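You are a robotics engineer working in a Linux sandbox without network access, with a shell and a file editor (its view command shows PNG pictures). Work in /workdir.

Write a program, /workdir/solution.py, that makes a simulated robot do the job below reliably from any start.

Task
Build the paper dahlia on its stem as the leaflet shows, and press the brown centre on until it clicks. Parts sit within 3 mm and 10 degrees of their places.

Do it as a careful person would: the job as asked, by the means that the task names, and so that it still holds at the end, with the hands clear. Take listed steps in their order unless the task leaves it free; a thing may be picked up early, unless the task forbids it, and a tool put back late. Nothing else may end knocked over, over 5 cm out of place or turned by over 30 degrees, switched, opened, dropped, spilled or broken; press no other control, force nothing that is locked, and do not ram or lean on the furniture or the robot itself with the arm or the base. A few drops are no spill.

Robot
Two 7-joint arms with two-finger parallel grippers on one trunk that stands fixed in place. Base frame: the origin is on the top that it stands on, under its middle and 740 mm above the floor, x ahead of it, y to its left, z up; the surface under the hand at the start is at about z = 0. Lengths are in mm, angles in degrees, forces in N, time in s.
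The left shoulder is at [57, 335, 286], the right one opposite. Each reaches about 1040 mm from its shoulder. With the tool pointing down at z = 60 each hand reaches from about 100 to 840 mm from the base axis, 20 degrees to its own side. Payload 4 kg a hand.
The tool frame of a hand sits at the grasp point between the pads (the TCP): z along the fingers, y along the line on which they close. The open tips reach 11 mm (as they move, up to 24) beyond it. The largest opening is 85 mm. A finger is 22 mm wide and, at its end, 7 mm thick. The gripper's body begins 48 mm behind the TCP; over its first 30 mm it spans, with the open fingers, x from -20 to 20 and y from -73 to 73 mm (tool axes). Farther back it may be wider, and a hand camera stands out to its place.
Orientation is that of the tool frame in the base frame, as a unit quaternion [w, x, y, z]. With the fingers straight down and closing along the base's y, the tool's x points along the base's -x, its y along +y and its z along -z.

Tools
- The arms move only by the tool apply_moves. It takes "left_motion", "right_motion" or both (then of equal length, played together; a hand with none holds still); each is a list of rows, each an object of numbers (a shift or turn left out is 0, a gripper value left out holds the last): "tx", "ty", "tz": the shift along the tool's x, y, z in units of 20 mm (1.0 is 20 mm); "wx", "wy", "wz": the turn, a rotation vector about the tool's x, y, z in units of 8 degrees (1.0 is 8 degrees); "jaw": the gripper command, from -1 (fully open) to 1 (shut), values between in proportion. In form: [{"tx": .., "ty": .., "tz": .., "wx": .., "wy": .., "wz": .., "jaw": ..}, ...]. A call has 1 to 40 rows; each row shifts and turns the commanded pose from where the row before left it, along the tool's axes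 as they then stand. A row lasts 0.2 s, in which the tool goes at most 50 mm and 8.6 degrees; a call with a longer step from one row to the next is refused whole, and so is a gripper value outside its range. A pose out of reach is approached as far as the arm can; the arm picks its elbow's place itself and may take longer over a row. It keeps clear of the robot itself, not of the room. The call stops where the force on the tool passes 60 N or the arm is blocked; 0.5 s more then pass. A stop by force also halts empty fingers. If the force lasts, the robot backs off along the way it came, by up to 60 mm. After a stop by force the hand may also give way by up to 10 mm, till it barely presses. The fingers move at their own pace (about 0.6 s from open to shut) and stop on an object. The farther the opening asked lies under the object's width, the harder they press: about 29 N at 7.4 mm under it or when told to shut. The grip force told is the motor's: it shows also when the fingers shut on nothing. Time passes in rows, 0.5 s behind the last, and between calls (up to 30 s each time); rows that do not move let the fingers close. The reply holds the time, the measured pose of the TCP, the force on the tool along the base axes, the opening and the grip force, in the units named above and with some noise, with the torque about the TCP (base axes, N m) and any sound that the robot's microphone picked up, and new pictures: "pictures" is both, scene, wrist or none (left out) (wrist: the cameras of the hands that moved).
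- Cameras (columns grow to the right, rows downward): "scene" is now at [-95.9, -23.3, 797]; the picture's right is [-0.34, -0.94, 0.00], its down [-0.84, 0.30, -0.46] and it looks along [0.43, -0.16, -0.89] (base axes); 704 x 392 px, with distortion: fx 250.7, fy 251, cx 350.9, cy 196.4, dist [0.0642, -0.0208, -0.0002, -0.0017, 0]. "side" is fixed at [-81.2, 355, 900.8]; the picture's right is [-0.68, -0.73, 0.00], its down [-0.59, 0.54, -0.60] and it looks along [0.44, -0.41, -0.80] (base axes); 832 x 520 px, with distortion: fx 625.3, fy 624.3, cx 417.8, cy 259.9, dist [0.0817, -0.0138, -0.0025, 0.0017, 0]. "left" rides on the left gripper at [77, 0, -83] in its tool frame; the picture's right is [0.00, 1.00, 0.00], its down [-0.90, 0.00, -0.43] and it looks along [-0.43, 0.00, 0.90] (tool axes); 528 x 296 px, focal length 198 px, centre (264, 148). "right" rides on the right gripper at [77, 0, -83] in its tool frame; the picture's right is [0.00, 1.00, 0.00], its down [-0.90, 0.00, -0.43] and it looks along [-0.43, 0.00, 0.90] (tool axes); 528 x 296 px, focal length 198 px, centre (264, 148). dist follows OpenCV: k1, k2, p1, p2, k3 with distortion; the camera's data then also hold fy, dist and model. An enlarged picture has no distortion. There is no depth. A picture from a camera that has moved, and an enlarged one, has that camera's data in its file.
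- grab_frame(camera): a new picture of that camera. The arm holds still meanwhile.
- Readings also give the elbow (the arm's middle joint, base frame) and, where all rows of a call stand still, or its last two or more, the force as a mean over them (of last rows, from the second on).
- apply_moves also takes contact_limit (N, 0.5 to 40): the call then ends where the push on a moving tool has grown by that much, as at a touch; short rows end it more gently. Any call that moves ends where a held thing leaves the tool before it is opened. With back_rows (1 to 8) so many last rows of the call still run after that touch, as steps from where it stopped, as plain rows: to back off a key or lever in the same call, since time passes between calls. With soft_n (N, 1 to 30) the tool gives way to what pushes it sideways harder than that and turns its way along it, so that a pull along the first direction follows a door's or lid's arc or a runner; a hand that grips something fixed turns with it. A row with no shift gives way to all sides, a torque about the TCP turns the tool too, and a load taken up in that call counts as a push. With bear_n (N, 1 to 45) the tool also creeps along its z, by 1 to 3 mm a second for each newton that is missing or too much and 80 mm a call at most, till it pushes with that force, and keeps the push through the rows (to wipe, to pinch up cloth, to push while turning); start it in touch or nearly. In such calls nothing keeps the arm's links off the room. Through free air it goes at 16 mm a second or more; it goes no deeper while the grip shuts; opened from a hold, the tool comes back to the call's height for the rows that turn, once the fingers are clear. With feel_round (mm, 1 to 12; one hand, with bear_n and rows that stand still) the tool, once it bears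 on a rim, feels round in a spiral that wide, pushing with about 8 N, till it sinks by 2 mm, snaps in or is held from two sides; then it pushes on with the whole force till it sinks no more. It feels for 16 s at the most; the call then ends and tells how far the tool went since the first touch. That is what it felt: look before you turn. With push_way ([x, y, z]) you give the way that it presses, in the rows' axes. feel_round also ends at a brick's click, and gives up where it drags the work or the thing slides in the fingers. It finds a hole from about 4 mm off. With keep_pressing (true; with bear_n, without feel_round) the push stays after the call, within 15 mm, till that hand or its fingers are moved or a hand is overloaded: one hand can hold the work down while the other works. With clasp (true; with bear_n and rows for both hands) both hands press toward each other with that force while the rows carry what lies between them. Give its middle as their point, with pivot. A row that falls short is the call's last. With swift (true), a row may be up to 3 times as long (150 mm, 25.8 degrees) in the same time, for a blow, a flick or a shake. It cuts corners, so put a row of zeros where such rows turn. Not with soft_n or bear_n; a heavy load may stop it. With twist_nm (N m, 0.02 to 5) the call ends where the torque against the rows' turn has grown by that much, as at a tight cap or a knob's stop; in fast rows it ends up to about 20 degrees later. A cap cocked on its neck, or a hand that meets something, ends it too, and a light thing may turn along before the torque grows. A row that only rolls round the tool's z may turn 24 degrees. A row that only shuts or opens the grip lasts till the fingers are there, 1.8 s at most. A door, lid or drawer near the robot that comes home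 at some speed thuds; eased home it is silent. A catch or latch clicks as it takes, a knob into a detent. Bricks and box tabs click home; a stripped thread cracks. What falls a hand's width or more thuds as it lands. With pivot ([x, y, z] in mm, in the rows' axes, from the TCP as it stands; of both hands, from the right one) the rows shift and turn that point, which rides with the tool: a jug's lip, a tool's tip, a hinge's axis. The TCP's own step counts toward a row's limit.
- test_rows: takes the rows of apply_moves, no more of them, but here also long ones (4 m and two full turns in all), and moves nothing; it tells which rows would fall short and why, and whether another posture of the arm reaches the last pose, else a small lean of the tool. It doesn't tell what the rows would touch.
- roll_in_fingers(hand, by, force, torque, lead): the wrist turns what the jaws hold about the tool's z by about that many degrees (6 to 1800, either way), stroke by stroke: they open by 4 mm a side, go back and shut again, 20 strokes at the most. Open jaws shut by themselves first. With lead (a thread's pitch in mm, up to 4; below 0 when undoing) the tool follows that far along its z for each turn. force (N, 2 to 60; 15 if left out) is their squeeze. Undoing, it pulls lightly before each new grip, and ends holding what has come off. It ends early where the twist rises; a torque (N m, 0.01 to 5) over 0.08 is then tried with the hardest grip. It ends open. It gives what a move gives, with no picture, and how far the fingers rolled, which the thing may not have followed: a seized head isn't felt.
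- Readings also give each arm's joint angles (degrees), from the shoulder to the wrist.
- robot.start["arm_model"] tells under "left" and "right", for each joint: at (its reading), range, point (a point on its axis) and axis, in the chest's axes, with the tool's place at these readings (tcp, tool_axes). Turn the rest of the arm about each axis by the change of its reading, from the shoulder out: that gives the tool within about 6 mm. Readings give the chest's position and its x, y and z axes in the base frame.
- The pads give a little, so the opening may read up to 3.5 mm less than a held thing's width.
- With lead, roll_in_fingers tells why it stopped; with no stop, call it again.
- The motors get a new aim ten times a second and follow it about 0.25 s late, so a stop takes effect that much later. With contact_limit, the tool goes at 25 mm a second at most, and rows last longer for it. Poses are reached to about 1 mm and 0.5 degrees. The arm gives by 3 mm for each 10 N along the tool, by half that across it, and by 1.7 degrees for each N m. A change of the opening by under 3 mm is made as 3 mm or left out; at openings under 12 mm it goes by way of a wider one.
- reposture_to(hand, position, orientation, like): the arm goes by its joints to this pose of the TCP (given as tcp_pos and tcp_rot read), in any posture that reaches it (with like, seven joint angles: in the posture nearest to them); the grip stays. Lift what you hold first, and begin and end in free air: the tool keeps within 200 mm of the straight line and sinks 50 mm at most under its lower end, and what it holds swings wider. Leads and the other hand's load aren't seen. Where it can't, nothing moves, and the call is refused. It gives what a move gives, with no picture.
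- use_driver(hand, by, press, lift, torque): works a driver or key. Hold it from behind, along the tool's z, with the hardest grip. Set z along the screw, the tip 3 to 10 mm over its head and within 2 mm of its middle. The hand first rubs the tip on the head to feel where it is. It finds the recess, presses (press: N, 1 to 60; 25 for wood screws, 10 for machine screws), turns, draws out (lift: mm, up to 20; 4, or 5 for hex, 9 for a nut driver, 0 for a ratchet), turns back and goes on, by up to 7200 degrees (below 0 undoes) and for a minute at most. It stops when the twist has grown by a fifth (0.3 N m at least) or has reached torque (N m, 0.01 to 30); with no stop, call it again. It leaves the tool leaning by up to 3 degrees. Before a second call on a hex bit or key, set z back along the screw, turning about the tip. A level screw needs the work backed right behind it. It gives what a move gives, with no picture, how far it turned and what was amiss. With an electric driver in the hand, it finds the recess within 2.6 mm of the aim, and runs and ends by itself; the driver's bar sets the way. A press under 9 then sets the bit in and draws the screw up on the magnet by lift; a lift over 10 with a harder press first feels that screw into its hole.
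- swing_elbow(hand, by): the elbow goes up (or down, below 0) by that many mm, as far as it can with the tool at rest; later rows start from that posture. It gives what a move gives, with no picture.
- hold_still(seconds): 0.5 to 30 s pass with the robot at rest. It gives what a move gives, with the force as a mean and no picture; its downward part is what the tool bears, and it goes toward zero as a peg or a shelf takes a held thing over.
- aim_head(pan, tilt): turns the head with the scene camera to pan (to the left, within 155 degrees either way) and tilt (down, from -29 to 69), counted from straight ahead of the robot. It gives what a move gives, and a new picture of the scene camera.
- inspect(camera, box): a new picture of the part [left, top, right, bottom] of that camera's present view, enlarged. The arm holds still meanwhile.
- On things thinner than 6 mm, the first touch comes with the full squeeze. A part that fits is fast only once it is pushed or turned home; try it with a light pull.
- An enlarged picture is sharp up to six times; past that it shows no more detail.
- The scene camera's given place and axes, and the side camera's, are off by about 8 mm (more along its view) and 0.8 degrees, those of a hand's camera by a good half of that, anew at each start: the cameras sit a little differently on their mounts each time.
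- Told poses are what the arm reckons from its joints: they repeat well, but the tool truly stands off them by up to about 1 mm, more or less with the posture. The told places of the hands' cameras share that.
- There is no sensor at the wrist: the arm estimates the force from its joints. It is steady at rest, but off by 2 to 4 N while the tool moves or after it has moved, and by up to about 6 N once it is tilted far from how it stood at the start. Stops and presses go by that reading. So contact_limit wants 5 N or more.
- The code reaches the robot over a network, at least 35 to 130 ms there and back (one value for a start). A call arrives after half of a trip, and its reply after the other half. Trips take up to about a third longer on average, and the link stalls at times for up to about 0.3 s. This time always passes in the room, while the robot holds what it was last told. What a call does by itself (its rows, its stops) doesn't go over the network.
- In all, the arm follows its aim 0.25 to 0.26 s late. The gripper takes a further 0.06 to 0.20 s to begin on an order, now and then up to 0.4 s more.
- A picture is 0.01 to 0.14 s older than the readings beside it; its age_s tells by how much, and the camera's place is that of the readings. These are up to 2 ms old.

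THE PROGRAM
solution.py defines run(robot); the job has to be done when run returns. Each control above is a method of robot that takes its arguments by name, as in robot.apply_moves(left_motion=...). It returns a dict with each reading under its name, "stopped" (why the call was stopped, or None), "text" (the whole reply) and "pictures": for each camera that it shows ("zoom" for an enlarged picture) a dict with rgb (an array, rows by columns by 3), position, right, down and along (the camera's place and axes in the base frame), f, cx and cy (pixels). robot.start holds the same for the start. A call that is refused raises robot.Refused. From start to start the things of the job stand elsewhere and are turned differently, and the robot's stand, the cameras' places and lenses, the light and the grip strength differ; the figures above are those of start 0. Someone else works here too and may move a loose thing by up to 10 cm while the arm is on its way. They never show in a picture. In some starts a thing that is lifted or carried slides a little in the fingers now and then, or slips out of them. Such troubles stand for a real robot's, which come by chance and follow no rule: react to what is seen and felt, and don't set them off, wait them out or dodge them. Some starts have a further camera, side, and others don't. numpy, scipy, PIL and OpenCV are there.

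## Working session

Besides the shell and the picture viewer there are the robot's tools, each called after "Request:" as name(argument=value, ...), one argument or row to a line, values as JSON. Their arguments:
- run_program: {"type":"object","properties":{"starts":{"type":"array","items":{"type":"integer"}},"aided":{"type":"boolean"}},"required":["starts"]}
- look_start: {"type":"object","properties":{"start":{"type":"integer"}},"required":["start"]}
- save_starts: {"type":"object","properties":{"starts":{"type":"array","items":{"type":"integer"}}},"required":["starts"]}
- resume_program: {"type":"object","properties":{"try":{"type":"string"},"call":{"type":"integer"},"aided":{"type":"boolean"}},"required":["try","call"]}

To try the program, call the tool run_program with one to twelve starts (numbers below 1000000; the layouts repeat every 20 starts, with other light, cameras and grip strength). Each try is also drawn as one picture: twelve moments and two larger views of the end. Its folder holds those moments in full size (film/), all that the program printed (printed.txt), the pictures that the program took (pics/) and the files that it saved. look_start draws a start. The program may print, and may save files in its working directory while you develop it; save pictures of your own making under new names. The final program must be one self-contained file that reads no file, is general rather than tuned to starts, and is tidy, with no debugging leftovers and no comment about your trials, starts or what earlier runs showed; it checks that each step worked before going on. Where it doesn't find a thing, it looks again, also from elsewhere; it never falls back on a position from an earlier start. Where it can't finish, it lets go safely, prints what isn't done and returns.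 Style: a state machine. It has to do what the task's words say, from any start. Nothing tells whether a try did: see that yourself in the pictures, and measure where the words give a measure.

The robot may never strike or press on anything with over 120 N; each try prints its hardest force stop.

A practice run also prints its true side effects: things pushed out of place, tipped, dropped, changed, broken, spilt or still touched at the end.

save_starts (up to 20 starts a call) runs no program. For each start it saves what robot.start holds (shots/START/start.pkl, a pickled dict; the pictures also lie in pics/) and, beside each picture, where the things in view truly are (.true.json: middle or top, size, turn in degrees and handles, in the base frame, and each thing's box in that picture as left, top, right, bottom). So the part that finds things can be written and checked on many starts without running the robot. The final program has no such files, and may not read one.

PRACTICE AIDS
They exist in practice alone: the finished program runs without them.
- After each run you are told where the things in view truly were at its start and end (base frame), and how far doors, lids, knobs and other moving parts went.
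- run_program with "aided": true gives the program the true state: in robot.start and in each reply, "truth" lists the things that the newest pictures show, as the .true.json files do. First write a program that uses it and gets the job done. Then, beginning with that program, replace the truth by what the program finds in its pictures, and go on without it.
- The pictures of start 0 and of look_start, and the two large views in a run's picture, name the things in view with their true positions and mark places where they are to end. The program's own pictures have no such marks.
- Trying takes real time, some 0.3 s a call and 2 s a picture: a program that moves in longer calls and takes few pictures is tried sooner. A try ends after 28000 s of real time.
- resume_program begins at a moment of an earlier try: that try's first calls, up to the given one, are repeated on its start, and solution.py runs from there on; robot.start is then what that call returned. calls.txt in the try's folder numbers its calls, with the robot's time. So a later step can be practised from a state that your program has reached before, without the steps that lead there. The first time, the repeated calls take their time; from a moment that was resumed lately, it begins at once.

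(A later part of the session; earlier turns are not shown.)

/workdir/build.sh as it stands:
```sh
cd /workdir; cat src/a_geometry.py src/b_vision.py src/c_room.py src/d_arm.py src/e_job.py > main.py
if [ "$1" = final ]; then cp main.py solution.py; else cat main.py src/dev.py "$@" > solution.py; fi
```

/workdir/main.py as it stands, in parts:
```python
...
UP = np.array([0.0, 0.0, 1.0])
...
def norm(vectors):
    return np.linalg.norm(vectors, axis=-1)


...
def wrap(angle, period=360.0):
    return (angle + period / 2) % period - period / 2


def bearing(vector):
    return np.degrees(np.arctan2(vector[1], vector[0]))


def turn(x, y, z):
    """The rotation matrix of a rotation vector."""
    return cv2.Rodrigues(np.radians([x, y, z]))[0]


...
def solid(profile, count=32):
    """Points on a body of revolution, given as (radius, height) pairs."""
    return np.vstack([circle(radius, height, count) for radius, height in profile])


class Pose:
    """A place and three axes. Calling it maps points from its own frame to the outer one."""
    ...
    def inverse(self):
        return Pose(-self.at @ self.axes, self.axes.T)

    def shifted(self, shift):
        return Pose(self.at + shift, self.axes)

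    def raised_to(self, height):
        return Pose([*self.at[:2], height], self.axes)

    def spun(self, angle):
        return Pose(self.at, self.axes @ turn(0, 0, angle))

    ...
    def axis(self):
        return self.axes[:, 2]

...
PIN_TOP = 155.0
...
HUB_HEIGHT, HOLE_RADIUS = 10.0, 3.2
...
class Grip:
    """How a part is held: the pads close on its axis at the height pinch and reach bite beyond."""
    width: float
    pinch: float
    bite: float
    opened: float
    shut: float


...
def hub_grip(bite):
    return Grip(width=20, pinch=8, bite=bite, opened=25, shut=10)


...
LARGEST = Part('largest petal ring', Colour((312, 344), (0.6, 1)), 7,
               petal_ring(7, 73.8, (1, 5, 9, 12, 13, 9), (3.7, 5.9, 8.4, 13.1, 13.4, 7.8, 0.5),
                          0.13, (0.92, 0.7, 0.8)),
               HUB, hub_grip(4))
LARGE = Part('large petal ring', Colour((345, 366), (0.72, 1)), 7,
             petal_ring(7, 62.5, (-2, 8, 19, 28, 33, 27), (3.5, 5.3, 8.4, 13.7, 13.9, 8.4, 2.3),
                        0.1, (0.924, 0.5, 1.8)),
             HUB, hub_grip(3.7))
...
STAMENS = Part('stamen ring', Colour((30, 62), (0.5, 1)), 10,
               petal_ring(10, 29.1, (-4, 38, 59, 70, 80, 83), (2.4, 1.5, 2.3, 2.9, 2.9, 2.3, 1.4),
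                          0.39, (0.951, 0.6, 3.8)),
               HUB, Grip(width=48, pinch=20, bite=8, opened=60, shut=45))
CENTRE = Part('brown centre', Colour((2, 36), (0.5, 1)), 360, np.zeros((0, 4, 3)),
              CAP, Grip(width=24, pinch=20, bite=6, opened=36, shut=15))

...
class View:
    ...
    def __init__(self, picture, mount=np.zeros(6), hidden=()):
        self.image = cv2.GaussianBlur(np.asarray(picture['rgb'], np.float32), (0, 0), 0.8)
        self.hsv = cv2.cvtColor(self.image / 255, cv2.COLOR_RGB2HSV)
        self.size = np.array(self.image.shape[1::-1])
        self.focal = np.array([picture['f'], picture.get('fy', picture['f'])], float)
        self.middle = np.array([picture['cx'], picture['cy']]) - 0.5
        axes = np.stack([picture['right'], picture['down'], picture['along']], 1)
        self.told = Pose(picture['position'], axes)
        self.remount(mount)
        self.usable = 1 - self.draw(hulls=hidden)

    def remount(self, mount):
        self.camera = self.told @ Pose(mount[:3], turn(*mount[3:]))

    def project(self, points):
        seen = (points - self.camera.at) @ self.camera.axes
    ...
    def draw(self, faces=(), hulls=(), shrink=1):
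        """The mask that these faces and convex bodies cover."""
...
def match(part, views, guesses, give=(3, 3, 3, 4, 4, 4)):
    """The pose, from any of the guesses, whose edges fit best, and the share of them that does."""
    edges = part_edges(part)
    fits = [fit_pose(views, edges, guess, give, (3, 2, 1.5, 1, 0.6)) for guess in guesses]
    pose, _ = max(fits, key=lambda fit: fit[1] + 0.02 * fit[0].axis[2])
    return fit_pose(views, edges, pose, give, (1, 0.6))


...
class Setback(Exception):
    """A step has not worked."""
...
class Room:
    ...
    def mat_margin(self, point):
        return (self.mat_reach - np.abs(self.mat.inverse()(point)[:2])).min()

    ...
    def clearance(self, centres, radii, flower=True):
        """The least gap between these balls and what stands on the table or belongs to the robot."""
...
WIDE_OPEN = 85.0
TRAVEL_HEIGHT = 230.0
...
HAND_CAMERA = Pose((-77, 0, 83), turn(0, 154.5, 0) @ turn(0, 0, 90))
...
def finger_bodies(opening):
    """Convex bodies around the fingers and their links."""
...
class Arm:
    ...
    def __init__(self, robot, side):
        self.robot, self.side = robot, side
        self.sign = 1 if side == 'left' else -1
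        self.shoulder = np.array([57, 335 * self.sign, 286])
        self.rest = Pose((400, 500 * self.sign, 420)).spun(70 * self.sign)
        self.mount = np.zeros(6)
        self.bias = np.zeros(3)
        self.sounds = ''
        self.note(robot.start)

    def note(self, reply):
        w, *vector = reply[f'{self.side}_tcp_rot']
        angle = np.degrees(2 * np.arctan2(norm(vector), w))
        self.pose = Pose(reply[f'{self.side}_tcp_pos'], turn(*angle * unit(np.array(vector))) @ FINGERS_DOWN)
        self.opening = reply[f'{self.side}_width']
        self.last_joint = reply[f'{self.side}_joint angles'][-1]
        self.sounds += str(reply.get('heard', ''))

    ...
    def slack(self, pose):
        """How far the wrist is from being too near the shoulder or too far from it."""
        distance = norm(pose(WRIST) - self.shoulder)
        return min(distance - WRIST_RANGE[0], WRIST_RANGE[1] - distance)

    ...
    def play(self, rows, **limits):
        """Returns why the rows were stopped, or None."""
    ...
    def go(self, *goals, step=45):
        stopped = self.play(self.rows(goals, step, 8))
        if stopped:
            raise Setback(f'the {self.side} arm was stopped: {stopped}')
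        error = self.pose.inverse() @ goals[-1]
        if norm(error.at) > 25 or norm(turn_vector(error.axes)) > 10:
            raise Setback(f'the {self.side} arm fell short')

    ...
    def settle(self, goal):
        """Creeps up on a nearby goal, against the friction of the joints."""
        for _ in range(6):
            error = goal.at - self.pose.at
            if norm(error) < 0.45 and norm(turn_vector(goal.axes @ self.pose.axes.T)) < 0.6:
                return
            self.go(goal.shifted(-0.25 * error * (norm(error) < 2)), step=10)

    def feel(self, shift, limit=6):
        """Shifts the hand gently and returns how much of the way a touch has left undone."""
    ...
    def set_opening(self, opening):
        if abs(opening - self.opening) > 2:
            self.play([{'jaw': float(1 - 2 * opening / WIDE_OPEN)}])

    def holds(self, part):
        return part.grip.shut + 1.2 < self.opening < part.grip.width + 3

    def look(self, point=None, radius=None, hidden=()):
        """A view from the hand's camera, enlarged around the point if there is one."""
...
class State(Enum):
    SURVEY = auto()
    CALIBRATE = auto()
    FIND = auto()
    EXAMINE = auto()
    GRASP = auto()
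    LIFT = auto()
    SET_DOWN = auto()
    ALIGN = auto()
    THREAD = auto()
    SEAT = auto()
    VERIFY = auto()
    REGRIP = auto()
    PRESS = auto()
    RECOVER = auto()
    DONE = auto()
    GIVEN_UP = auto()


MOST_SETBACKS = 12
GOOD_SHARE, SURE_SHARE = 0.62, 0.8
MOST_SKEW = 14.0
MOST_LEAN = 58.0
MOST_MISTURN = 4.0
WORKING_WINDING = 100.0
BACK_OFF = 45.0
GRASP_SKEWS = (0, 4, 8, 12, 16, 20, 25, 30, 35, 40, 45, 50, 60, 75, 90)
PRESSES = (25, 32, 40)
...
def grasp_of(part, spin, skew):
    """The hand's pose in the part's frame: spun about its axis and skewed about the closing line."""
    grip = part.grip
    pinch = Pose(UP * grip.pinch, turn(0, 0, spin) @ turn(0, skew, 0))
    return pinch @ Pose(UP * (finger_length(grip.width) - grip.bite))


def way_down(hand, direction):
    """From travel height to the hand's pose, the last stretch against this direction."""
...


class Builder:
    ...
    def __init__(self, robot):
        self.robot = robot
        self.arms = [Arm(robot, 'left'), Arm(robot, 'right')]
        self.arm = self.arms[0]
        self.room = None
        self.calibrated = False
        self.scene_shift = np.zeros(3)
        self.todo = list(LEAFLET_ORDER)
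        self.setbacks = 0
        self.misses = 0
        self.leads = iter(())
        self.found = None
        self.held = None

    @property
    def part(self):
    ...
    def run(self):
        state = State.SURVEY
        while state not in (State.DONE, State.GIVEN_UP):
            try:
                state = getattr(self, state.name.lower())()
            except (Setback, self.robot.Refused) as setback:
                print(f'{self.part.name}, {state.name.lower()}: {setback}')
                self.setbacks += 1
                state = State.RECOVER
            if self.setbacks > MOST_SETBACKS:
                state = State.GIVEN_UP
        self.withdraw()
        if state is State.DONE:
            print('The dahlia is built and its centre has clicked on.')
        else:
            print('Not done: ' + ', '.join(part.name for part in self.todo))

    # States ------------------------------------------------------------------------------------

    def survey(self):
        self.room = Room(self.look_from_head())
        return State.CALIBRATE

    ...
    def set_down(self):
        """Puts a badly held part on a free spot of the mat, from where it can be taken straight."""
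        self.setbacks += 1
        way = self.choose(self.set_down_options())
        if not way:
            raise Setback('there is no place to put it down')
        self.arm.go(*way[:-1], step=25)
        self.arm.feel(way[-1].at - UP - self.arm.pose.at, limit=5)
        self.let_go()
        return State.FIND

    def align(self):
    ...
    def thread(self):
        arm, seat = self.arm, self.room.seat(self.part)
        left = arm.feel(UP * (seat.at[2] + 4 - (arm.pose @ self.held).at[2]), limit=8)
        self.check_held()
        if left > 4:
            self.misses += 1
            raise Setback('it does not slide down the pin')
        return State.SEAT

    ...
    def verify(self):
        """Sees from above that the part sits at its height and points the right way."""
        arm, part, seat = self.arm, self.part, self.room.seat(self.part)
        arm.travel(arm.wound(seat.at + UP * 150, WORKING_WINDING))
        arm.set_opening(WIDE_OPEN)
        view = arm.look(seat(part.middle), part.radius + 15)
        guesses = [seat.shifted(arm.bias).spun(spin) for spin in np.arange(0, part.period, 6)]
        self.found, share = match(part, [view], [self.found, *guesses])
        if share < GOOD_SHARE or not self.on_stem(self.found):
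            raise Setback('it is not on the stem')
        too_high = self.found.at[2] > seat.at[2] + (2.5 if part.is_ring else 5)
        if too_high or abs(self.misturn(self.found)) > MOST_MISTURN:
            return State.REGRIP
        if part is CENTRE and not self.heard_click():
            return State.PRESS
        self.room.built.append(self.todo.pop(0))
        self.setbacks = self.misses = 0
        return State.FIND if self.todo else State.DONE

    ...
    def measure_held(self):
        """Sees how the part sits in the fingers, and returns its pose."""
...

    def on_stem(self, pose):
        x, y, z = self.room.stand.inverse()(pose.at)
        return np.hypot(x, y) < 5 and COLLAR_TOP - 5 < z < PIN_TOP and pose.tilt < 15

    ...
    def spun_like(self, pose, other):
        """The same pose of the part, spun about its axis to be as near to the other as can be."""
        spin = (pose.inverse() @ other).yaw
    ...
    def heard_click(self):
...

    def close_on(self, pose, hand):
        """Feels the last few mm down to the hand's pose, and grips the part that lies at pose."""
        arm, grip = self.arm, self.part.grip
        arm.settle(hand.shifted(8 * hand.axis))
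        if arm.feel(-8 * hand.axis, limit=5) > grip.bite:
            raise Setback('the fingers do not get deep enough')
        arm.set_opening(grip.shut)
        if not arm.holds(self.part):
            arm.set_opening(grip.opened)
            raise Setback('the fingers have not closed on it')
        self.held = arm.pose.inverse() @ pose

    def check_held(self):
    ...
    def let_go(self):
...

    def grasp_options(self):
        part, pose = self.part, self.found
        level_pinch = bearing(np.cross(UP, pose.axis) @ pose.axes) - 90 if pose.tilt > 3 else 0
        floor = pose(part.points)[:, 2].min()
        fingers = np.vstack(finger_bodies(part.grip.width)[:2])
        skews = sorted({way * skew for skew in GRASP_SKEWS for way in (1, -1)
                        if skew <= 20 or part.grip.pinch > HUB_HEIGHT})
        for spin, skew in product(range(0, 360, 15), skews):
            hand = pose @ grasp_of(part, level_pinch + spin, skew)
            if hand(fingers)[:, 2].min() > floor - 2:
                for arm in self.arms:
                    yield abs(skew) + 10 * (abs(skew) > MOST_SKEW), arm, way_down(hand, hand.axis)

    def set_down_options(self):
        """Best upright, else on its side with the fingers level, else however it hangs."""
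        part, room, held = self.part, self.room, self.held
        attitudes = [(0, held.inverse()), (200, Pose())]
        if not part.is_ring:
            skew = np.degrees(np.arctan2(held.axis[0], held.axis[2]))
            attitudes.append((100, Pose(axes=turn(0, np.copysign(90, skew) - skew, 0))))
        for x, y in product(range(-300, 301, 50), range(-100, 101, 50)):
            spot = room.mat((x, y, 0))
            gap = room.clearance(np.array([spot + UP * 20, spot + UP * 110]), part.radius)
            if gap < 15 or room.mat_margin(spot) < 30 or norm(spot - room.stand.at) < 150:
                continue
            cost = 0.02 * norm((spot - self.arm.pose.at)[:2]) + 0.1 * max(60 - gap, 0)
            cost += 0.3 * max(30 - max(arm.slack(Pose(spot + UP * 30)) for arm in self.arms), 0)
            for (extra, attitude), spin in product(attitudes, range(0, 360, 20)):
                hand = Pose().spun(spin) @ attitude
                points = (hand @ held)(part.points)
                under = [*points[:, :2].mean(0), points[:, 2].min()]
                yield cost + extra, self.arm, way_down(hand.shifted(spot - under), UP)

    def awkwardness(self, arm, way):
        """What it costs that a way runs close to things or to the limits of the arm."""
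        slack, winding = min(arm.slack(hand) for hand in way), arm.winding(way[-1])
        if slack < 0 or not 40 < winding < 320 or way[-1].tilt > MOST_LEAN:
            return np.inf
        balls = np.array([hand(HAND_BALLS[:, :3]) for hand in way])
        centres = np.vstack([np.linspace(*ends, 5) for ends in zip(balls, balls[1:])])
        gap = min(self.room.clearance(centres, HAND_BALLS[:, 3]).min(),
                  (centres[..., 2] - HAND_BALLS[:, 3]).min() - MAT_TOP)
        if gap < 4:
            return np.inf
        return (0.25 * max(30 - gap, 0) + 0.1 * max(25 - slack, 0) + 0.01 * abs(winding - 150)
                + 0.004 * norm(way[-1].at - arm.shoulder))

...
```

```bash
cd /workdir && grep -n "" runs/012_start38/printed.txt | sed -n 160,340p | cut -c1-210 | grep -v "^[0-9]*:   feel"
```

```text
160:[seat] stamen ring #395 t=556.2 left
161:   d049 0.91 at[264.6  27.  147. ] lean[ 0.6 -0.2] yaw -90.7 | rel at[ -1.2   0.8 -33.9] lean[-1.   3.4] yaw -136.6 w 47.5  TRUE c[265.0, 25.0, 160.0] yaw -91.0 tilt 1 z[147.0, 172.0]
163:[verify] stamen ring #400 t=561.8 left
164:   d050 0.92 at[263.9  26.9 142.8] lean[-0.  -0.1] yaw -90.2   TRUE c[265.0, 25.0, 156.0] yaw -90.0 tilt 0 z[144.0, 168.0]
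165:[find] brown centre #404 t=565.2 left
166:[examine] brown centre #407 t=570.8 left
167:   choose right at[137.2  84.3 230. ] lean[0. 0.] yaw -110.8 wind 190 slack 228  0.0s
168:   d051 0.90 at[150.7  77.5  10.8] lean[-27.4 -84.4] yaw -111.7   TRUE c[137.0, 83.0, 12.0] yaw 72.0 tilt 90 z[-3.0, 27.0]
169:[grasp] brown centre #414 t=581.1 right
170:   choose right at[127.7  85.   28.5] lean[ -4.2 -13. ] yaw -18.0 wind 108 slack 193 skew 75 0.0s
171:   d052 0.98 at[150.6  77.7  12.4] lean[-27.5 -85.8] yaw -110.8   TRUE c[137.0, 83.0, 12.0] yaw 72.0 tilt 90 z[-3.0, 27.0]
174:[lift] brown centre #428 t=601.9 right
175:   d053 0.98 at[150.2  78.2 213.1] lean[-27.3 -85.7] yaw -110.5 | rel at[ 18.8  -0.5 -21.6] lean[ -0.  -74.6] yaw -92.7 w 23.6  TRUE c[136.0, 83.0, 213.0] yaw 72.0 tilt 90 z[197.0, 229.0]
176:[set_down] brown centre #432 t=606.3 right
177:   choose right at[209.4 185.   36.7] lean[-15.2  -2.7] yaw -80.0 wind 157 slack 105  0.2s
179:[find] brown centre #437 t=618.8 right
180:[examine] brown centre #440 t=625.6 right
181:   choose right at[213.2 181.1 230. ] lean[0. 0.] yaw -116.8 wind 190 slack 128  0.0s
182:   d054 0.88 at[213.6 160.9  19.5] lean[-87.7 -15. ] yaw -172.8   TRUE c[210.0, 176.0, 21.0] yaw 10.0 tilt 90 z[5.0, 37.0]
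183:[grasp] brown centre #448 t=638.8 right
184:   choose right at[209.5 184.9  37.1] lean[-13.8  -2.4] yaw -80.3 wind 157 slack 112 skew 75 0.0s
185:   d055 0.99 at[213.5 160.9  21.2] lean[-88.7 -15.3] yaw -173.4   TRUE c[210.0, 176.0, 21.0] yaw 10.0 tilt 90 z[5.0, 37.0]
188:[lift] brown centre #459 t=655.2 right
189:   d056 0.97 at[213.9 161.3 210.8] lean[-88.6 -15.6] yaw -173.4 | rel at[ 19.4   0.3 -25. ] lean[  0.2 -74.9] yaw -93.7 w 23.6  TRUE c[210.0, 177.0, 211.0] yaw 10.0 tilt 90 z[195.0, 227.0]
190:[set_down] brown centre #463 t=659.7 right
191:   choose right at[208.3 186.3  40. ] lean[-14.9  -2.6] yaw -80.0 wind 157 slack 106  0.2s
192:     #465 t=661.6 apply_moves stopped=stopped in row 4 (right hand): the held thing left the tool heard=thud [208.1, 186.0, 163.8] [0.9, 2.3, 1.1] w 12.8 []
193:brown centre, set_down: the right arm was stopped: stopped in row 4 (right hand): the held thing left the tool; the commanded pose is now the measured one
194:[recover] brown centre #465 t=661.6 right
195:[find] brown centre #466 t=663.2 right
196:[examine] brown centre #469 t=669.5 right
197:   choose right at[196.6 175.4 230. ] lean[0. 0.] yaw -95.3 wind 170 slack 137  0.0s
198:   d057 0.88 at[196.9 157.3  19.4] lean[-87.5 -16.1] yaw -155.0   TRUE c[193.0, 172.0, 21.0] yaw 10.0 tilt 90 z[4.0, 38.0]
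199:[grasp] brown centre #477 t=681.2 right
200:   choose right at[192.5 181.2  37.1] lean[-13.8  -2.5] yaw -79.6 wind 158 slack 120 skew 75 0.0s
201:   d058 0.99 at[196.6 157.3  21.3] lean[-88.6 -16.2] yaw -154.5   TRUE c[193.0, 172.0, 21.0] yaw 10.0 tilt 90 z[4.0, 38.0]
204:[lift] brown centre #496 t=703.8 right
205:   d059 0.97 at[197.1 157.5 213.3] lean[-88.6 -17.8] yaw -153.3 | rel at[ 19.6   0.3 -22.2] lean[  1.1 -75.4] yaw -73.6 w 23.9  TRUE c[194.0, 172.0, 213.0] yaw 11.0 tilt 90 z[196.0, 230.0]
206:[set_down] brown centre #500 t=708.2 right
207:   choose right at[208.6 185.6  37.5] lean[-14.3  -2.5] yaw -80.0 wind 157 slack 109  0.2s
209:[find] brown centre #505 t=718.8 right
210:[examine] brown centre #508 t=725.0 right
211:   choose right at[212.6 181.8 230. ] lean[0. 0.] yaw -96.8 wind 170 slack 128  0.0s
212:   d060 0.90 at[213.7 161.4  18.9] lean[-86.9 -17. ] yaw -166.3   TRUE c[210.0, 176.0, 21.0] yaw 11.0 tilt 90 z[4.0, 38.0]
213:[grasp] brown centre #516 t=736.4 right
214:   choose right at[209.  185.1  36.8] lean[-13.3  -2.6] yaw -78.9 wind 156 slack 115 skew 75 0.0s
215:   d061 1.00 at[213.3 161.4  21.3] lean[-88.5 -16.9] yaw -165.2   TRUE c[210.0, 176.0, 21.0] yaw 11.0 tilt 90 z[4.0, 38.0]
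218:[lift] brown centre #527 t=752.7 right
219:   d062 0.93 at[214.5 162.  213.4] lean[-88.7 -18.2] yaw -164.6 | rel at[ 20.2   0.3 -21.9] lean[  0.6 -75.6] yaw -86.1 w 23.9  TRUE c[211.0, 177.0, 213.0] yaw 12.0 tilt 90 z[196.0, 230.0]
220:[set_down] brown centre #531 t=757.0 right
221:   choose right at[208.4 186.1  37.1] lean[-14.2  -2.5] yaw -80.0 wind 157 slack 109  0.2s
223:[find] brown centre #536 t=767.8 right
224:[examine] brown centre #539 t=775.2 right
225:   choose right at[211.5 178.8 230. ] lean[0. 0.] yaw -116.7 wind 190 slack 131  0.0s
226:   d063 0.89 at[210.5 161.6  19.3] lean[-87.3 -15.5] yaw -173.6   TRUE c[207.0, 176.0, 21.0] yaw 10.0 tilt 90 z[5.0, 37.0]
227:[grasp] brown centre #547 t=787.5 right
228:   choose right at[206.3 185.4  37.1] lean[-13.4  -2.4] yaw -79.9 wind 157 slack 114 skew 75 0.0s
229:   d064 0.99 at[210.4 161.6  21.4] lean[-88.6 -16.2] yaw -172.9   TRUE c[207.0, 176.0, 21.0] yaw 10.0 tilt 90 z[5.0, 37.0]
232:[lift] brown centre #560 t=806.0 right
233:   d065 0.97 at[210.6 161.2 210.9] lean[-88.5 -15.7] yaw -173.0 | rel at[ 18.8   0.2 -24.5] lean[ -0.1 -74.7] yaw -93.6 w 23.6  TRUE c[207.0, 176.0, 211.0] yaw 9.0 tilt 90 z[195.0, 227.0]
234:[set_down] brown centre #564 t=810.4 right
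235:   choose right at[208.5 185.6  39.6] lean[-15.   -2.7] yaw -80.0 wind 157 slack 105  0.2s
237:[find] brown centre #569 t=821.5 right
238:[examine] brown centre #572 t=829.3 right
239:   choose right at[213.1 180.  230. ] lean[0. 0.] yaw -116.9 wind 190 slack 129  0.0s
240:   d066 0.88 at[212.7 161.6  19.4] lean[-87.7 -15.2] yaw -174.1   TRUE c[209.0, 177.0, 21.0] yaw 10.0 tilt 90 z[5.0, 37.0]
241:[grasp] brown centre #580 t=842.6 right
242:   choose right at[208.5 185.5  37.1] lean[-13.8  -2.4] yaw -80.1 wind 157 slack 112 skew 75 0.0s
243:   d067 0.99 at[212.5 161.9  21.2] lean[-88.7 -15.7] yaw -172.8   TRUE c[209.0, 177.0, 21.0] yaw 10.0 tilt 90 z[5.0, 37.0]
246:[lift] brown centre #595 t=862.3 right
247:   d068 0.98 at[212.6 162.1 213.8] lean[-90.7 -16.2] yaw -172.6 | rel at[ 20.    0.6 -22.1] lean[  0.1 -77.2] yaw -93.2 w 23.6  TRUE c[209.0, 177.0, 213.0] yaw 13.0 tilt 92 z[196.0, 230.0]
248:[set_down] brown centre #599 t=866.8 right
249:   choose right at[208.2 185.4  38.1] lean[-12.6  -2.2] yaw -80.0 wind 157 slack 118  0.2s
251:[find] brown centre #604 t=877.3 right
252:[examine] brown centre #607 t=883.5 right
253:   choose right at[213.9 183.6 230. ] lean[0. 0.] yaw -96.8 wind 170 slack 126  0.0s
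254:   d069 0.88 at[214.3 162.9  20.3] lean[-88.1 -15.5] yaw -168.4   TRUE c[211.0, 178.0, 21.0] yaw 10.0 tilt 90 z[4.0, 38.0]
255:[grasp] brown centre #615 t=894.1 right
256:   choose right at[210.1 187.   37.8] lean[-14.3  -2.5] yaw -80.0 wind 157 slack 108 skew 75 0.0s
257:   d070 1.00 at[214.2 163.1  21.4] lean[-88.7 -15.6] yaw -169.0   TRUE c[211.0, 178.0, 21.0] yaw 10.0 tilt 90 z[4.0, 38.0]
260:[lift] brown centre #631 t=914.1 right
261:     #632 t=915.6 apply_moves stopped=stopped in row 5 (right hand): the held thing left the tool heard=None [209.9, 187.1, 94.0] [0.4, 2.9, -0.7] w 15.1 []
262:brown centre, lift: the right arm was stopped: stopped in row 5 (right hand): the held thing left the tool; the commanded pose is now the measured one
263:[recover] brown centre #632 t=915.6 right
264:[find] brown centre #633 t=917.2 right
265:[examine] brown centre #636 t=923.2 right
266:   choose right at[240.6 208.2 230. ] lean[0. 0.] yaw -98.7 wind 170 slack 97  0.0s
267:   d071 0.87 at[236.7 191.   20.6] lean[-89.2  -6.1] yaw -162.3   TRUE c[235.0, 206.0, 21.0] yaw 3.0 tilt 90 z[7.0, 35.0]
268:[grasp] brown centre #644 t=934.9 right
269:   choose right at[235.  215.3  38.1] lean[-14.4  -1. ] yaw -86.1 wind 161 slack 71 skew 75 0.0s
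270:   d072 0.97 at[236.5 190.9  21.3] lean[-89.8  -6. ] yaw -160.8   TRUE c[235.0, 206.0, 21.0] yaw 3.0 tilt 90 z[7.0, 35.0]
273:[lift] brown centre #659 t=954.8 right
274:   d073 0.97 at[235.3 190.5 212. ] lean[-90.4  -5.6] yaw -161.6 | rel at[ 19.5   0.2 -23. ] lean[ -0.3 -75.6] yaw -75.0 w 23.6  TRUE c[234.0, 206.0, 212.0] yaw 1.0 tilt 90 z[198.0, 225.0]
275:[set_down] brown centre #663 t=959.8 right
276:   choose right at[208.4 185.6  38.3] lean[-14.2  -2.5] yaw -80.0 wind 157 slack 110  0.2s
277:     #666 t=968.1 apply_moves stopped=stopped in row 24 (right hand): touch heard=None [208.9, 186.1, 38.8] [-0.7, 1.6, 3.1] w 23.6 []
279:[find] brown centre #668 t=970.9 right
280:[examine] brown centre #671 t=977.7 right
281:   choose right at[214.1 180.5 230. ] lean[0. 0.] yaw -116.9 wind 190 slack 129  0.0s
282:   d074 0.88 at[213.4 162.1  19.9] lean[-87.8 -15. ] yaw -170.5   TRUE c[210.0, 177.0, 21.0] yaw 10.0 tilt 90 z[7.0, 35.0]
283:[grasp] brown centre #679 t=991.7 right
284:   choose right at[209.3 186.1  37.5] lean[-13.9  -2.4] yaw -80.3 wind 157 slack 110 skew 75 0.0s
285:   d075 1.00 at[213.3 162.   21.3] lean[-88.8 -15.3] yaw -169.7   TRUE c[210.0, 177.0, 21.0] yaw 10.0 tilt 90 z[7.0, 35.0]
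288:[lift] brown centre #696 t=1014.4 right
289:     #697 t=1016.0 apply_moves stopped=stopped in row 5 (right hand): the held thing left the tool heard=None [208.7, 186.8, 93.3] [0.3, 1.8, 0.2] w 14.8 []
290:brown centre, lift: the right arm was stopped: stopped in row 5 (right hand): the held thing left the tool; the commanded pose is now the measured one
291:[recover] brown centre #697 t=1016.0 right
292:[find] brown centre #698 t=1017.6 right
293:[examine] brown centre #701 t=1024.2 right
294:   choose right at[203.2 208.7 230. ] lean[0. 0.] yaw -75.1 wind 150 slack 107  0.0s
295:   d076 0.93 at[204.2 187.7  19.8] lean[-88.  -18.6] yaw -166.6   TRUE c[200.0, 202.0, 21.0] yaw 12.0 tilt 90 z[5.0, 38.0]
296:[grasp] brown centre #709 t=1035.8 right
297:     test_rows: right hand would fall short: row 2 (row 2: the arm would meet the other arm; short by 112.0 mm and 0.0 degrees; another posture of the arm reaches the last pose)
298:   choose right at[200.1 207.3  37.7] lean[0.1 0. ] yaw -78.1 wind 153 slack 160 skew 90 0.0s
299:   d077 0.98 at[204.1 187.5  21.2] lean[-88.2 -18.3] yaw -167.0   TRUE c[200.0, 202.0, 21.0] yaw 12.0 tilt 90 z[5.0, 38.0]
302:[lift] brown centre #722 t=1052.3 right
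303:   d078 0.94 at[205.  187.8 210.5] lean[-88.2 -19.4] yaw -166.1 | rel at[ 20.8   0.1 -18.1] lean[  0.6 -90.6] yaw -87.8 w 23.6  TRUE c[201.0, 203.0, 210.0] yaw 12.0 tilt 90 z[194.0, 227.0]
304:[set_down] brown centre #726 t=1056.8 right
305:   choose right at[209.8 231.7  39.2] lean[0.6 0.1] yaw -80.0 wind 155 slack 137  0.2s
307:[find] brown centre #731 t=1067.7 right
308:[examine] brown centre #734 t=1074.3 right
309:   choose right at[216.2 230.6 230. ] lean[0. 0.] yaw -75.7 wind 150 slack 84  0.0s
310:   d079 0.94 at[214.7 212.7  20.4] lean[-87.7 -16.1] yaw -176.4   TRUE c[211.0, 227.0, 21.0] yaw 10.0 tilt 90 z[5.0, 37.0]
311:[grasp] brown centre #742 t=1087.3 right
312:   choose right at[210.4 236.7  37.9] lean[-13.9  -2.6] yaw -79.6 wind 157 slack 61 skew 75 0.0s
313:   d080 0.99 at[214.7 212.8  21.4] lean[-88.6 -16.2] yaw -176.3   TRUE c[211.0, 227.0, 21.0] yaw 10.0 tilt 90 z[5.0, 37.0]
316:[lift] brown centre #759 t=1109.3 right
317:   d081 0.99 at[215.3 212.2 213.2] lean[-88.7 -16.4] yaw -176.6 | rel at[ 20.5   0.2 -21.8] lean[  0.4 -75.4] yaw -97.1 w 23.6  TRUE c[212.0, 227.0, 213.0] yaw 10.0 tilt 90 z[197.0, 229.0]
318:[set_down] brown centre #763 t=1113.7 right
319:   choose right at[218.1 233.1  36.7] lean[-9.4 11.2] yaw -140.0 wind 210 slack 66  0.2s
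321:[find] brown centre #768 t=1126.2 right
322:[examine] brown centre #771 t=1132.5 right
323:   choose right at[212.2 231.1 230. ] lean[0. 0.] yaw -75.3 wind 150 slack 85  0.0s
324:   d082 0.92 at[199.8 216.1  20.1] lean[-58.7  68.8] yaw 123.0   TRUE c[209.0, 226.0, 21.0] yaw -50.0 tilt 90 z[5.0, 37.0]
325:[grasp] brown centre #779 t=1143.5 right
326:   choose left at[224.7 237.3  32.4] lean[-29.5  34.6] yaw -139.5 wind 213 slack 88 skew 45 0.0s
327:   d083 0.98 at[197.3 217.1  21.8] lean[-58.5  68.6] yaw 122.7   TRUE c[209.0, 226.0, 21.0] yaw -50.0 tilt 90 z[5.0, 37.0]
330:[lift] brown centre #791 t=1169.6 left
331:   d084 0.99 at[195.2 218.1 216.7] lean[-58.6  66.8] yaw 123.6 | rel at[ 14.5  -0.4 -32.6] lean[  1.3 -43.9] yaw -97.0 w 23.6  TRUE c[207.0, 228.0, 216.0] yaw -46.0 tilt 89 z[200.0, 233.0]
332:[set_down] brown centre #795 t=1174.0 left
333:   choose left at[266.3 237.2  42.2] lean[-37.5  22.8] yaw 57.0 wind 42 slack 81  0.1s
334:     #798 t=1186.6 apply_moves stopped=stopped in row 24 (left hand): touch heard=None [266.2, 237.3, 41.5] [0.0, 0.4, 2.3] w 23.6 []
336:[recover] brown centre #800 t=1189.4 left
337:Not done: brown centre
```

```bash
cd /workdir && sed -n 149,222p runs/012_start37/printed.txt | cut -c1-210 | grep -v "^   feel"; grep -h -v "^\[\|^   " runs/012_start{26,37}/printed.txt; grep -h "mat at" runs/012*/printed.txt
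```

```text
[set_down] stamen ring #383 t=494.1 left
     test_rows: left hand would fall short: row 5, 6, 7, 8, 9, 10, 11 (row 5: the arm would meet the other arm; short by 3.0 mm and 14.0 degrees; another posture of the arm reaches the last pose)
   choose left at[ 266.2 -269.8   40.2] lean[-12.7  33.2] yaw -161.6 wind 254 slack 65  0.1s
[find] stamen ring #389 t=507.9 left
[examine] stamen ring #392 t=515.5 left
   choose left at[ 266.  -282.9  230. ] lean[0. 0.] yaw 78.7 wind 150 slack 24  0.0s
   d043 0.86 at[ 260.3 -274.3    6.7] lean[ 0.4 -0.6] yaw 148.4   TRUE c[262.0, -274.0, 21.0] yaw -104.0 tilt 0 z[9.0, 33.0]
[grasp] stamen ring #400 t=526.9 left
   choose left at[ 260.  -274.5   40. ] lean[ 0.4 -0.6] yaw 73.4 wind 145 slack 78 skew 0 0.0s
   d044 0.93 at[ 260.1 -274.5    9.1] lean[-0.1 -0.1] yaw 148.3   TRUE c[262.0, -274.0, 21.0] yaw -104.0 tilt 0 z[9.0, 33.0]
[lift] stamen ring #411 t=542.5 left
   d045 0.94 at[ 258.4 -274.4  196.3] lean[0.3 0.6] yaw 147.7 | rel at[  0.7   0.3 -33.2] lean[ 0.8 -0.4] yaw 74.1 w 46.5  TRUE c[260.0, -274.0, 209.0] yaw -104.0 tilt 1 z[197.0, 221.0]
[align] stamen ring #415 t=546.7 left
   d046 0.95 at[314.2 -25.3 173.7] lean[-0.1  0. ] yaw 125.2 | rel at[  0.8  -0.1 -33.3] lean[ 0.7 -0.3] yaw 74.2 w 46.5  TRUE c[315.0, -25.0, 186.0] yaw -127.0 tilt 0 z[174.0, 198.0]
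[thread] stamen ring #424 t=555.5 left
stamen ring, thread: it has left the fingers
[recover] stamen ring #425 t=559.3 left
[find] stamen ring #426 t=560.9 left
[examine] stamen ring #429 t=565.3 left
   choose right at[314.6 -25.1 274. ] lean[0. 0.] yaw -99.7 wind 150 slack 223  0.0s
[examine] stamen ring #436 t=573.5 right
     #439 t=581.6 apply_moves stopped= heard=thud [260.5, 419.9, 319.6] [0.4, -1.6, 1.0] w 84.8 []
   choose left at[255.8 419.9 230. ] lean[0. 0.] yaw 173.1 wind 150 slack 81  0.0s
   d047 0.88 at[256.4 420.   -2.2] lean[0.2 0.1] yaw -114.7   TRUE c[258.0, 422.0, 12.0] yaw -6.0 tilt 0 z[0.0, 24.0]
[grasp] stamen ring #448 t=590.3 left
   choose left at[258.2 420.5  30.9] lean[-2.5  7.6] yaw -159.6 wind 178 slack 14 skew 8 0.0s
   d048 0.95 at[256.5 419.8  -0.2] lean[-0.  -0.1] yaw -114.5   TRUE c[258.0, 422.0, 12.0] yaw -6.0 tilt 0 z[0.0, 24.0]
[lift] stamen ring #461 t=607.8 left
   d049 0.94 at[255.8 417.8 197.3] lean[-0.7 -0.2] yaw -115.1 | rel at[ -1.9   0.9 -33.2] lean[0.6 7.9] yaw 44.2 w 47.5  TRUE c[258.0, 420.0, 210.0] yaw -7.0 tilt 1 z[197.0, 222.0]
[align] stamen ring #465 t=612.0 left
   d050 0.92 at[312.7 -28.3 175.1] lean[ 0.  -0.5] yaw 83.4 | rel at[ -4.5  -0.4 -32.7] lean[0.2 7.5] yaw 38.4 w 46.5  TRUE c[313.0, -28.0, 187.0] yaw -169.0 tilt 0 z[175.0, 200.0]
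   d051 0.91 at[313.7 -25.6 174.2] lean[-0. -0.] yaw 88.8 | rel at[ -4.4  -0.3 -33. ] lean[0.2 7.5] yaw 38.4 w 46.5  TRUE c[314.0, -26.0, 187.0] yaw -163.0 tilt 0 z[175.0, 199.0]
[thread] stamen ring #474 t=623.6 left
[seat] stamen ring #475 t=627.5 left
   d052 0.92 at[314.9 -25.6 147.3] lean[ 0.6 -0.6] yaw 88.3 | rel at[ -4.1  -0.5 -32.9] lean[0.2 6.7] yaw 37.9 w 46.5  TRUE c[315.0, -25.0, 160.0] yaw -164.0 tilt 0 z[148.0, 172.0]
[verify] stamen ring #480 t=632.8 left
   d053 0.90 at[314.1 -25.6 142.6] lean[0.3 0.1] yaw 86.6   TRUE c[315.0, -25.0, 156.0] yaw -165.0 tilt 0 z[144.0, 168.0]
[find] brown centre #484 t=636.1 left
[examine] brown centre #487 t=641.5 left
   choose left at[468.8 305.  230. ] lean[0. 0.] yaw 145.8 wind 150 slack 232  0.0s
   d054 0.98 at[455.4 297.4   7.8] lean[-0.3 -0. ] yaw 6.0   TRUE c[457.0, 299.0, 23.0] yaw -78.0 tilt 0 z[9.0, 36.0]
[grasp] brown centre #494 t=649.5 left
   choose left at[455.4 297.5  45.6] lean[-0.3 -0. ] yaw 141.0 wind 146 slack 154 skew 0 0.0s
   d055 0.99 at[455.3 297.2   7.9] lean[-0.3 -0.3] yaw 6.3   TRUE c[457.0, 299.0, 23.0] yaw -78.0 tilt 0 z[9.0, 36.0]
[lift] brown centre #509 t=667.8 left
   d056 0.96 at[453.8 296.4 192.6] lean[-0.1 -0.3] yaw 6.7 | rel at[ -0.1   1.3 -36.9] lean[-0.3  0.2] yaw -134.8 w 24.1  TRUE c[456.0, 298.0, 207.0] yaw -78.0 tilt 0 z[193.0, 220.0]
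[align] brown centre #513 t=672.0 left
   d057 0.95 at[313.9 -28.1 174. ] lean[0.3 0. ] yaw -88.5 | rel at[ -1.3  -0.7 -36.8] lean[-0.2  0.3] yaw -134.6 w 23.8  TRUE c[315.0, -28.0, 188.0] yaw -176.0 tilt 1 z[175.0, 202.0]
   d058 0.97 at[313.8 -25.6 173.9] lean[0.3 0. ] yaw -88.4 | rel at[ -1.1  -0.8 -36.9] lean[-0.2  0.3] yaw -133.9 w 23.8  TRUE c[314.0, -25.0, 188.0] yaw -177.0 tilt 1 z[175.0, 202.0]
[thread] brown centre #528 t=685.4 left
[seat] brown centre #529 t=687.8 left
   d059 0.97 at[313.8 -25.4 157.8] lean[0.2 0.1] yaw -87.8 | rel at[ -1.5  -0.7 -37.1] lean[-0.2  0.4] yaw -133.3 w 23.8  TRUE c[315.0, -25.0, 172.0] yaw -177.0 tilt 1 z[159.0, 186.0]
[verify] brown centre #534 t=692.8 left
   d060 0.99 at[313.5 -26.  155.2] lean[-0.2  0.2] yaw -88.1   TRUE c[315.0, -25.0, 170.0] yaw -177.0 tilt 0 z[156.0, 183.0]
[press] brown centre #538 t=696.2 left
     #541 t=702.4 apply_moves stopped=stopped in row 6 (left hand): touch heard=None [314.2, -26.2, 206.9] [0.6, -0.1, 1.6] w 0.0 []
     #543 t=704.4 apply_moves stopped=stopped in row 4 (left hand): touch heard=None [314.2, -26.2, 206.9] [0.8, -0.1, 1.8] w 0.0 []
     #544 t=706.2 apply_moves stopped= heard=snap [314.2, -26.2, 205.3] [-1.2, 3.6, 24.9] w 0.0 []
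[verify] brown centre #545 t=707.7 left
   d061 0.98 at[313.8 -25.8 153.8] lean[-0.2  0.2] yaw -87.6   TRUE c[315.0, -25.0, 168.0] yaw -177.0 tilt 0 z[155.0, 182.0]
The dahlia is built and its centre has clicked on.
calyx, grasp: it has moved
The dahlia is built and its centre has clicked on.
stamen ring, grasp: the left arm fell short
stamen ring, thread: it has left the fingers
The dahlia is built and its centre has clicked on.
   mat at[348.6 -35.1   9. ] lean[0. 0.] yaw -89.8 [371.2 151.9] stand [305.5 -33.7   9. ] leaflet at[530.3 -92.4   0. ] lean[0. 0.] yaw 0.8 214.0
   mat at[379.6 -85.2   9. ] lean[0. 0.] yaw -89.5 [378.1 153.9] stand [332.7 -82.3   9. ] leaflet at[ 559.2 -101.     0. ] lean[0. 0.] yaw -1.6 218.0
   mat at[375.2 -28.9   9. ] lean[0. 0.] yaw -90.9 [375.2 151.7] stand [327.3 -28.6   9. ] leaflet at[543.8 -17.    0. ] lean[0. 0.] yaw -0.8 217.0
   mat at[323.3  27.8   9. ] lean[0. 0.] yaw -90.4 [375.3 155.2] stand [279.1  27.    9. ] leaflet at[511.5  42.5   0. ] lean[0. 0.] yaw -1.5 218.0
```

```bash
cd /workdir && cp -r src src_v2 && python3 - <<'E'
import re
def sub(f, a, b):
    s=open(f).read(); assert s.count(a)==1, (f, a, s.count(a)); open(f,'w').write(s.replace(a,b))
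A,B,C,D,J=('src/a_geometry.py','src/b_vision.py','src/c_room.py','src/d_arm.py','src/e_job.py')
sub(A,'''    """How a part is held: the pads close on its axis at the height pinch and reach bite beyond."""
    width: float
    pinch: float
    bite: float
    opened: float
    shut: float
''','''    """How a part is held.

    The pads close on its axis at the height pinch and reach bite beyond. Once they touch it they
    are told to close by squeeze, which narrows the part by the share give.
    """
    width: float
    pinch: float
    bite: float
    opened: float
    squeeze: float
    give: float = 0.0
''')
sub(A,'opened=25, shut=10)','opened=25, squeeze=8)')
sub(A,'Grip(width=48, pinch=20, bite=8, opened=60, shut=45))','Grip(width=48.8, pinch=21, bite=6, opened=56, squeeze=3.4, give=0.014))')
sub(A,'opened=36, shut=15)','opened=36, squeeze=8)')

sub(B,'''        self.usable = 1 - self.draw(hulls=hidden)
''','''        self.usable = 1 - self.draw(hulls=hidden)

    def hide(self, part, pose):
        drawn = self.draw(pose(part.faces), [pose(solid(part.core))])
        self.usable *= 1 - cv2.dilate(drawn, np.ones((5, 5)))
''')

sub(D,'''        self.sounds = ''
        self.note(robot.start)
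''','''        self.sounds = ''
        self.note(robot.start)
        self.asked_opening = self.opening
''')
sub(D,'''        self.opening = reply[f'{self.side}_width']
''','''        self.opening = reply[f'{self.side}_width']
        self.grip_force = reply[f'{self.side}_grasp_force']
''')
sub(D,'''        if abs(opening - self.opening) > 2:
            self.play([{'jaw': float(1 - 2 * opening / WIDE_OPEN)}])

    def holds(self, part):
        return part.grip.shut + 1.2 < self.opening < part.grip.width + 3
''','''        if max(abs(opening - self.opening), abs(opening - self.asked_opening)) > 3:
            self.asked_opening = opening
            self.play([{'jaw': float(1 - 2 * opening / WIDE_OPEN)}])

    def close(self, grip):
        """Narrows the opening try by try until the pads just touch, so that they do not strike."""
        for opening in grip.width - 0.6 * np.arange(1, 10):
            self.set_opening(opening + 4)
            self.set_opening(opening)
            if self.grip_force > 0.6 or self.opening > opening + 0.9:
                break
        self.set_opening(opening - grip.squeeze)

    def holds(self, part):
        return self.asked_opening + 1.2 < self.opening < part.grip.width + 3
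''')

sub(J,'''    REGRIP = auto()
''','''    REGRIP = auto()
    TAKE_OFF = auto()
''')
sub(J,'MOST_SETBACKS = 12','MOST_SETBACKS = 16\nMOST_TAKE_OFFS = 6')
sub(J,'MOST_MISTURN = 4.0','MOST_MISTURN, MOST_DRIFT = 4.0, 7.5')
sub(J,'GRASP_SKEWS = (0, 4, 8, 12, 16, 20, 25, 30, 35, 40, 45, 50, 60, 75, 90)',
'''HUB_SKEWS = range(-20, 21, 4)
OUTSIDE_SKEWS = (*HUB_SKEWS, *range(-45, -20, 5), *range(25, 90, 5), *range(90, 181, 15))
RESTING_COSTS = {0: 0, 10: 4, 20: 10, 28: 20, 90: 100, 70: 110, 105: 110, 122: 120}''')
sub(J,'''    pinch = Pose(UP * grip.pinch, turn(0, 0, spin) @ turn(0, skew, 0))
''','''    pinch = Pose(UP * grip.pinch if skew <= 90 else part.middle, turn(0, 0, spin) @ turn(0, skew, 0))
''')
sub(J,'''        self.misses = 0
        self.leads''','''        self.misses = 0
        self.take_offs = 0
        self.leads''')
sub(J,'''        self.arm.go(*way[:-1], step=25)
        self.arm.feel(way[-1].at - UP - self.arm.pose.at, limit=5)
        self.let_go()
''','''        self.arm.go(*way[:-1], step=25)
        self.arm.feel(way[-1].at - UP - self.arm.pose.at, limit=5)
        self.room.loose[self.part] = (self.arm.pose @ self.held).at
        self.let_go()
''')
sub(J,'''        if part is CENTRE and not self.heard_click():
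            return State.PRESS
''','''        if self.take_offs < MOST_TAKE_OFFS and not self.heard_click() and self.drifted_rings():
            return State.TAKE_OFF
        if part is CENTRE and not self.heard_click():
            return State.PRESS
''')
sub(J,'''        self.setbacks += 1
        arm = self.arm
        hand = Pose(self.found.at + grasp_of(self.part, 0, 0).at, arm.pose.axes)
        arm.set_opening(self.part.grip.opened)
        arm.settle(hand.raised_to(self.room.stand.at[2] + PIN_TOP + BACK_OFF + 15))
        if arm.feel(hand.shifted(8 * UP).at - arm.pose.at) > 3:
            raise Setback('something is in the way of the fingers')
        self.close_on(self.found, hand)
        return State.THREAD
''','''        self.setbacks += 1
        self.grip_on_stem()
        return State.THREAD

    def take_off(self):
        """Puts the topmost part back on the mat, to get at a ring under it."""
        self.take_offs += 1
        self.grip_on_stem()
        self.arm.go(self.arm.pose.raised_to(TRAVEL_HEIGHT), step=4)
        self.measure_held()
        self.set_down()
        self.todo.insert(0, self.room.built.pop())
        self.found = self.room.seat(self.part)
        return State.VERIFY
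''')
sub(J,'''        self.held = None
        if arm.pose.at[2] < TRAVEL_HEIGHT - 10:
''','''        if self.held is not None:
            self.let_go()
        elif arm.pose.at[2] < TRAVEL_HEIGHT - 10:
''')
sub(J,'''        self.check_held()

        def guesses''','''        view.focal[0] *= 1 - part.grip.give
        self.check_held()

        def guesses''')
sub(J,'''    def on_stem(self, pose):
''','''    def drifted_rings(self):
        """The rings under the present part that have been turned out of true. The calyx is hidden."""
        view = self.arm.look(self.room.seat(LARGE).at, LARGEST.radius + 10)
        part, pose, drifted = self.part, self.found, []
        for ring in self.room.built[:0:-1]:
            view.hide(part, pose)
            seat, give = self.room.seat(ring).shifted(self.arm.bias), (1.5, 1.5, 2, 2, 2, 4)
            true = match(ring, [view], [seat], give)
            best = match(ring, [view], [seat.spun(spin) for spin in np.arange(6, ring.period, 6)], give)
            part, (pose, share) = ring, best if best[1] > true[1] + 0.1 else true
            if share > GOOD_SHARE and abs(wrap(pose.yaw - seat.yaw, ring.period)) > MOST_DRIFT:
                drifted.append(ring)
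        return drifted

    def on_stem(self, pose):
''')
sub(J,'''    def close_on(self, pose, hand):
''','''    def grip_on_stem(self):
        arm, part = self.arm, self.part
        upright = Pose(self.found.at).spun(self.found.yaw)
        hand = self.spun_like(upright, arm.pose) @ grasp_of(part, 0, 0)
        arm.set_opening(part.grip.width + 5)
        arm.settle(hand.raised_to(self.room.stand.at[2] + PIN_TOP + BACK_OFF + 15))
        if arm.feel(hand.shifted(8 * UP).at - arm.pose.at) > 3:
            raise Setback('something is in the way of the fingers')
        self.close_on(self.found, hand)

    def close_on(self, pose, hand):
''')
sub(J,'''        arm.set_opening(grip.shut)
        if not arm.holds(self.part):
            arm.set_opening(grip.opened)
''','''        arm.close(grip)
        if not arm.holds(self.part):
            arm.set_opening(grip.width + 4)
''')
sub(J,'''        arm, grip = self.arm, self.part.grip
        arm.set_opening(min(grip.opened, grip.width + 7))
''','''        arm = self.arm
        arm.set_opening(self.part.grip.width + 4)
''')
s=open(J).read()
i=s.index('    def grasp_options(self):'); j=s.index('    def awkwardness(')
s=s[:i]+'''    def grasp_options(self):
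        """Straight grasps are best. The stamens are taken with two long ones on each pad."""
        part, pose = self.part, self.found
        level_pinch = bearing(np.cross(UP, pose.axis) @ pose.axes) - 90 if pose.tilt > 3 else 0
        spins = np.arange(0, 360, part.period) if part is STAMENS else level_pinch + np.arange(0, 360, 15)
        floor = pose(part.points)[:, 2].min()
        fingers = np.vstack(finger_bodies(part.grip.width)[:2])
        for spin, skew in product(spins, OUTSIDE_SKEWS if part.grip.pinch > HUB_HEIGHT else HUB_SKEWS):
            hand = pose @ grasp_of(part, spin, skew)
            if hand(fingers)[:, 2].min() > floor - 2:
                for arm in self.arms:
                    yield abs(skew) + 10 * (abs(skew) > MOST_SKEW), arm, way_down(hand, hand.axis)

    def set_down_options(self):
        """Best so that the part comes to rest upright, else on its side, else however it hangs."""
        part, room, held = self.part, self.room, self.held
        skew = wrap(np.degrees(np.arctan2(-held.axis[0], held.axis[2])) - 90) + 90
        leans = {skew - np.copysign(tilt, skew): cost for tilt, cost in RESTING_COSTS.items()}
        leans = {0: 200, **{lean: cost for lean, cost in leans.items() if abs(lean) < MOST_LEAN}}
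        for x, y in product(range(-300, 301, 50), range(-100, 101, 50)):
            spot = room.mat((x, y, 0))
            gap = room.clearance(np.array([spot + UP * 20, spot + UP * 110]), part.radius)
            if gap < 15 or room.mat_margin(spot) < 30 or norm(spot - room.stand.at) < 150:
                continue
            cost = 0.02 * norm((spot - self.arm.pose.at)[:2]) + 0.1 * max(60 - gap, 0)
            cost += 0.3 * max(30 - max(arm.slack(Pose(spot + UP * 30)) for arm in self.arms), 0)
            for lean, spin in product(leans, range(0, 360, 20)):
                hand = Pose(axes=turn(0, 0, spin) @ turn(0, lean, 0))
                points = (hand @ held)(part.points)
                under = [*points[:, :2].mean(0), points[:, 2].min()]
                yield cost + leans[lean], self.arm, way_down(hand.shifted(spot - under), UP)

'''+s[j:]
open(J,'w').write(s)
E
grep -n "shut" src/*.py; cat > /tmp/t.py <<'E'
from main import *
for sk in (0,10,-20,75,165,180):
    held=grasp_of(CENTRE,30,sk).inverse()
    skew = wrap(np.degrees(np.arctan2(-held.axis[0], held.axis[2])) - 90) + 90
    hand=Pose(axes=turn(0,0,40)@turn(0,skew-np.copysign(20,skew),0))
    print(sk,skew,(hand@held).tilt, hand(HAND_CAMERA.at)[2])
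E
sh build.sh && PYTHONPATH=. python3 /tmp/t.py
```

```text
src/e_job.py:278:        """Presses on the top of the centre with the shut fingertips until it clicks."""Traceback (most recent call last):
  File "/tmp/t.py", line 1, in <module>
    from main import *
  File "/workdir/main.py", line 12, in <module>
    import cv2
ModuleNotFoundError: No module named 'cv2'
```

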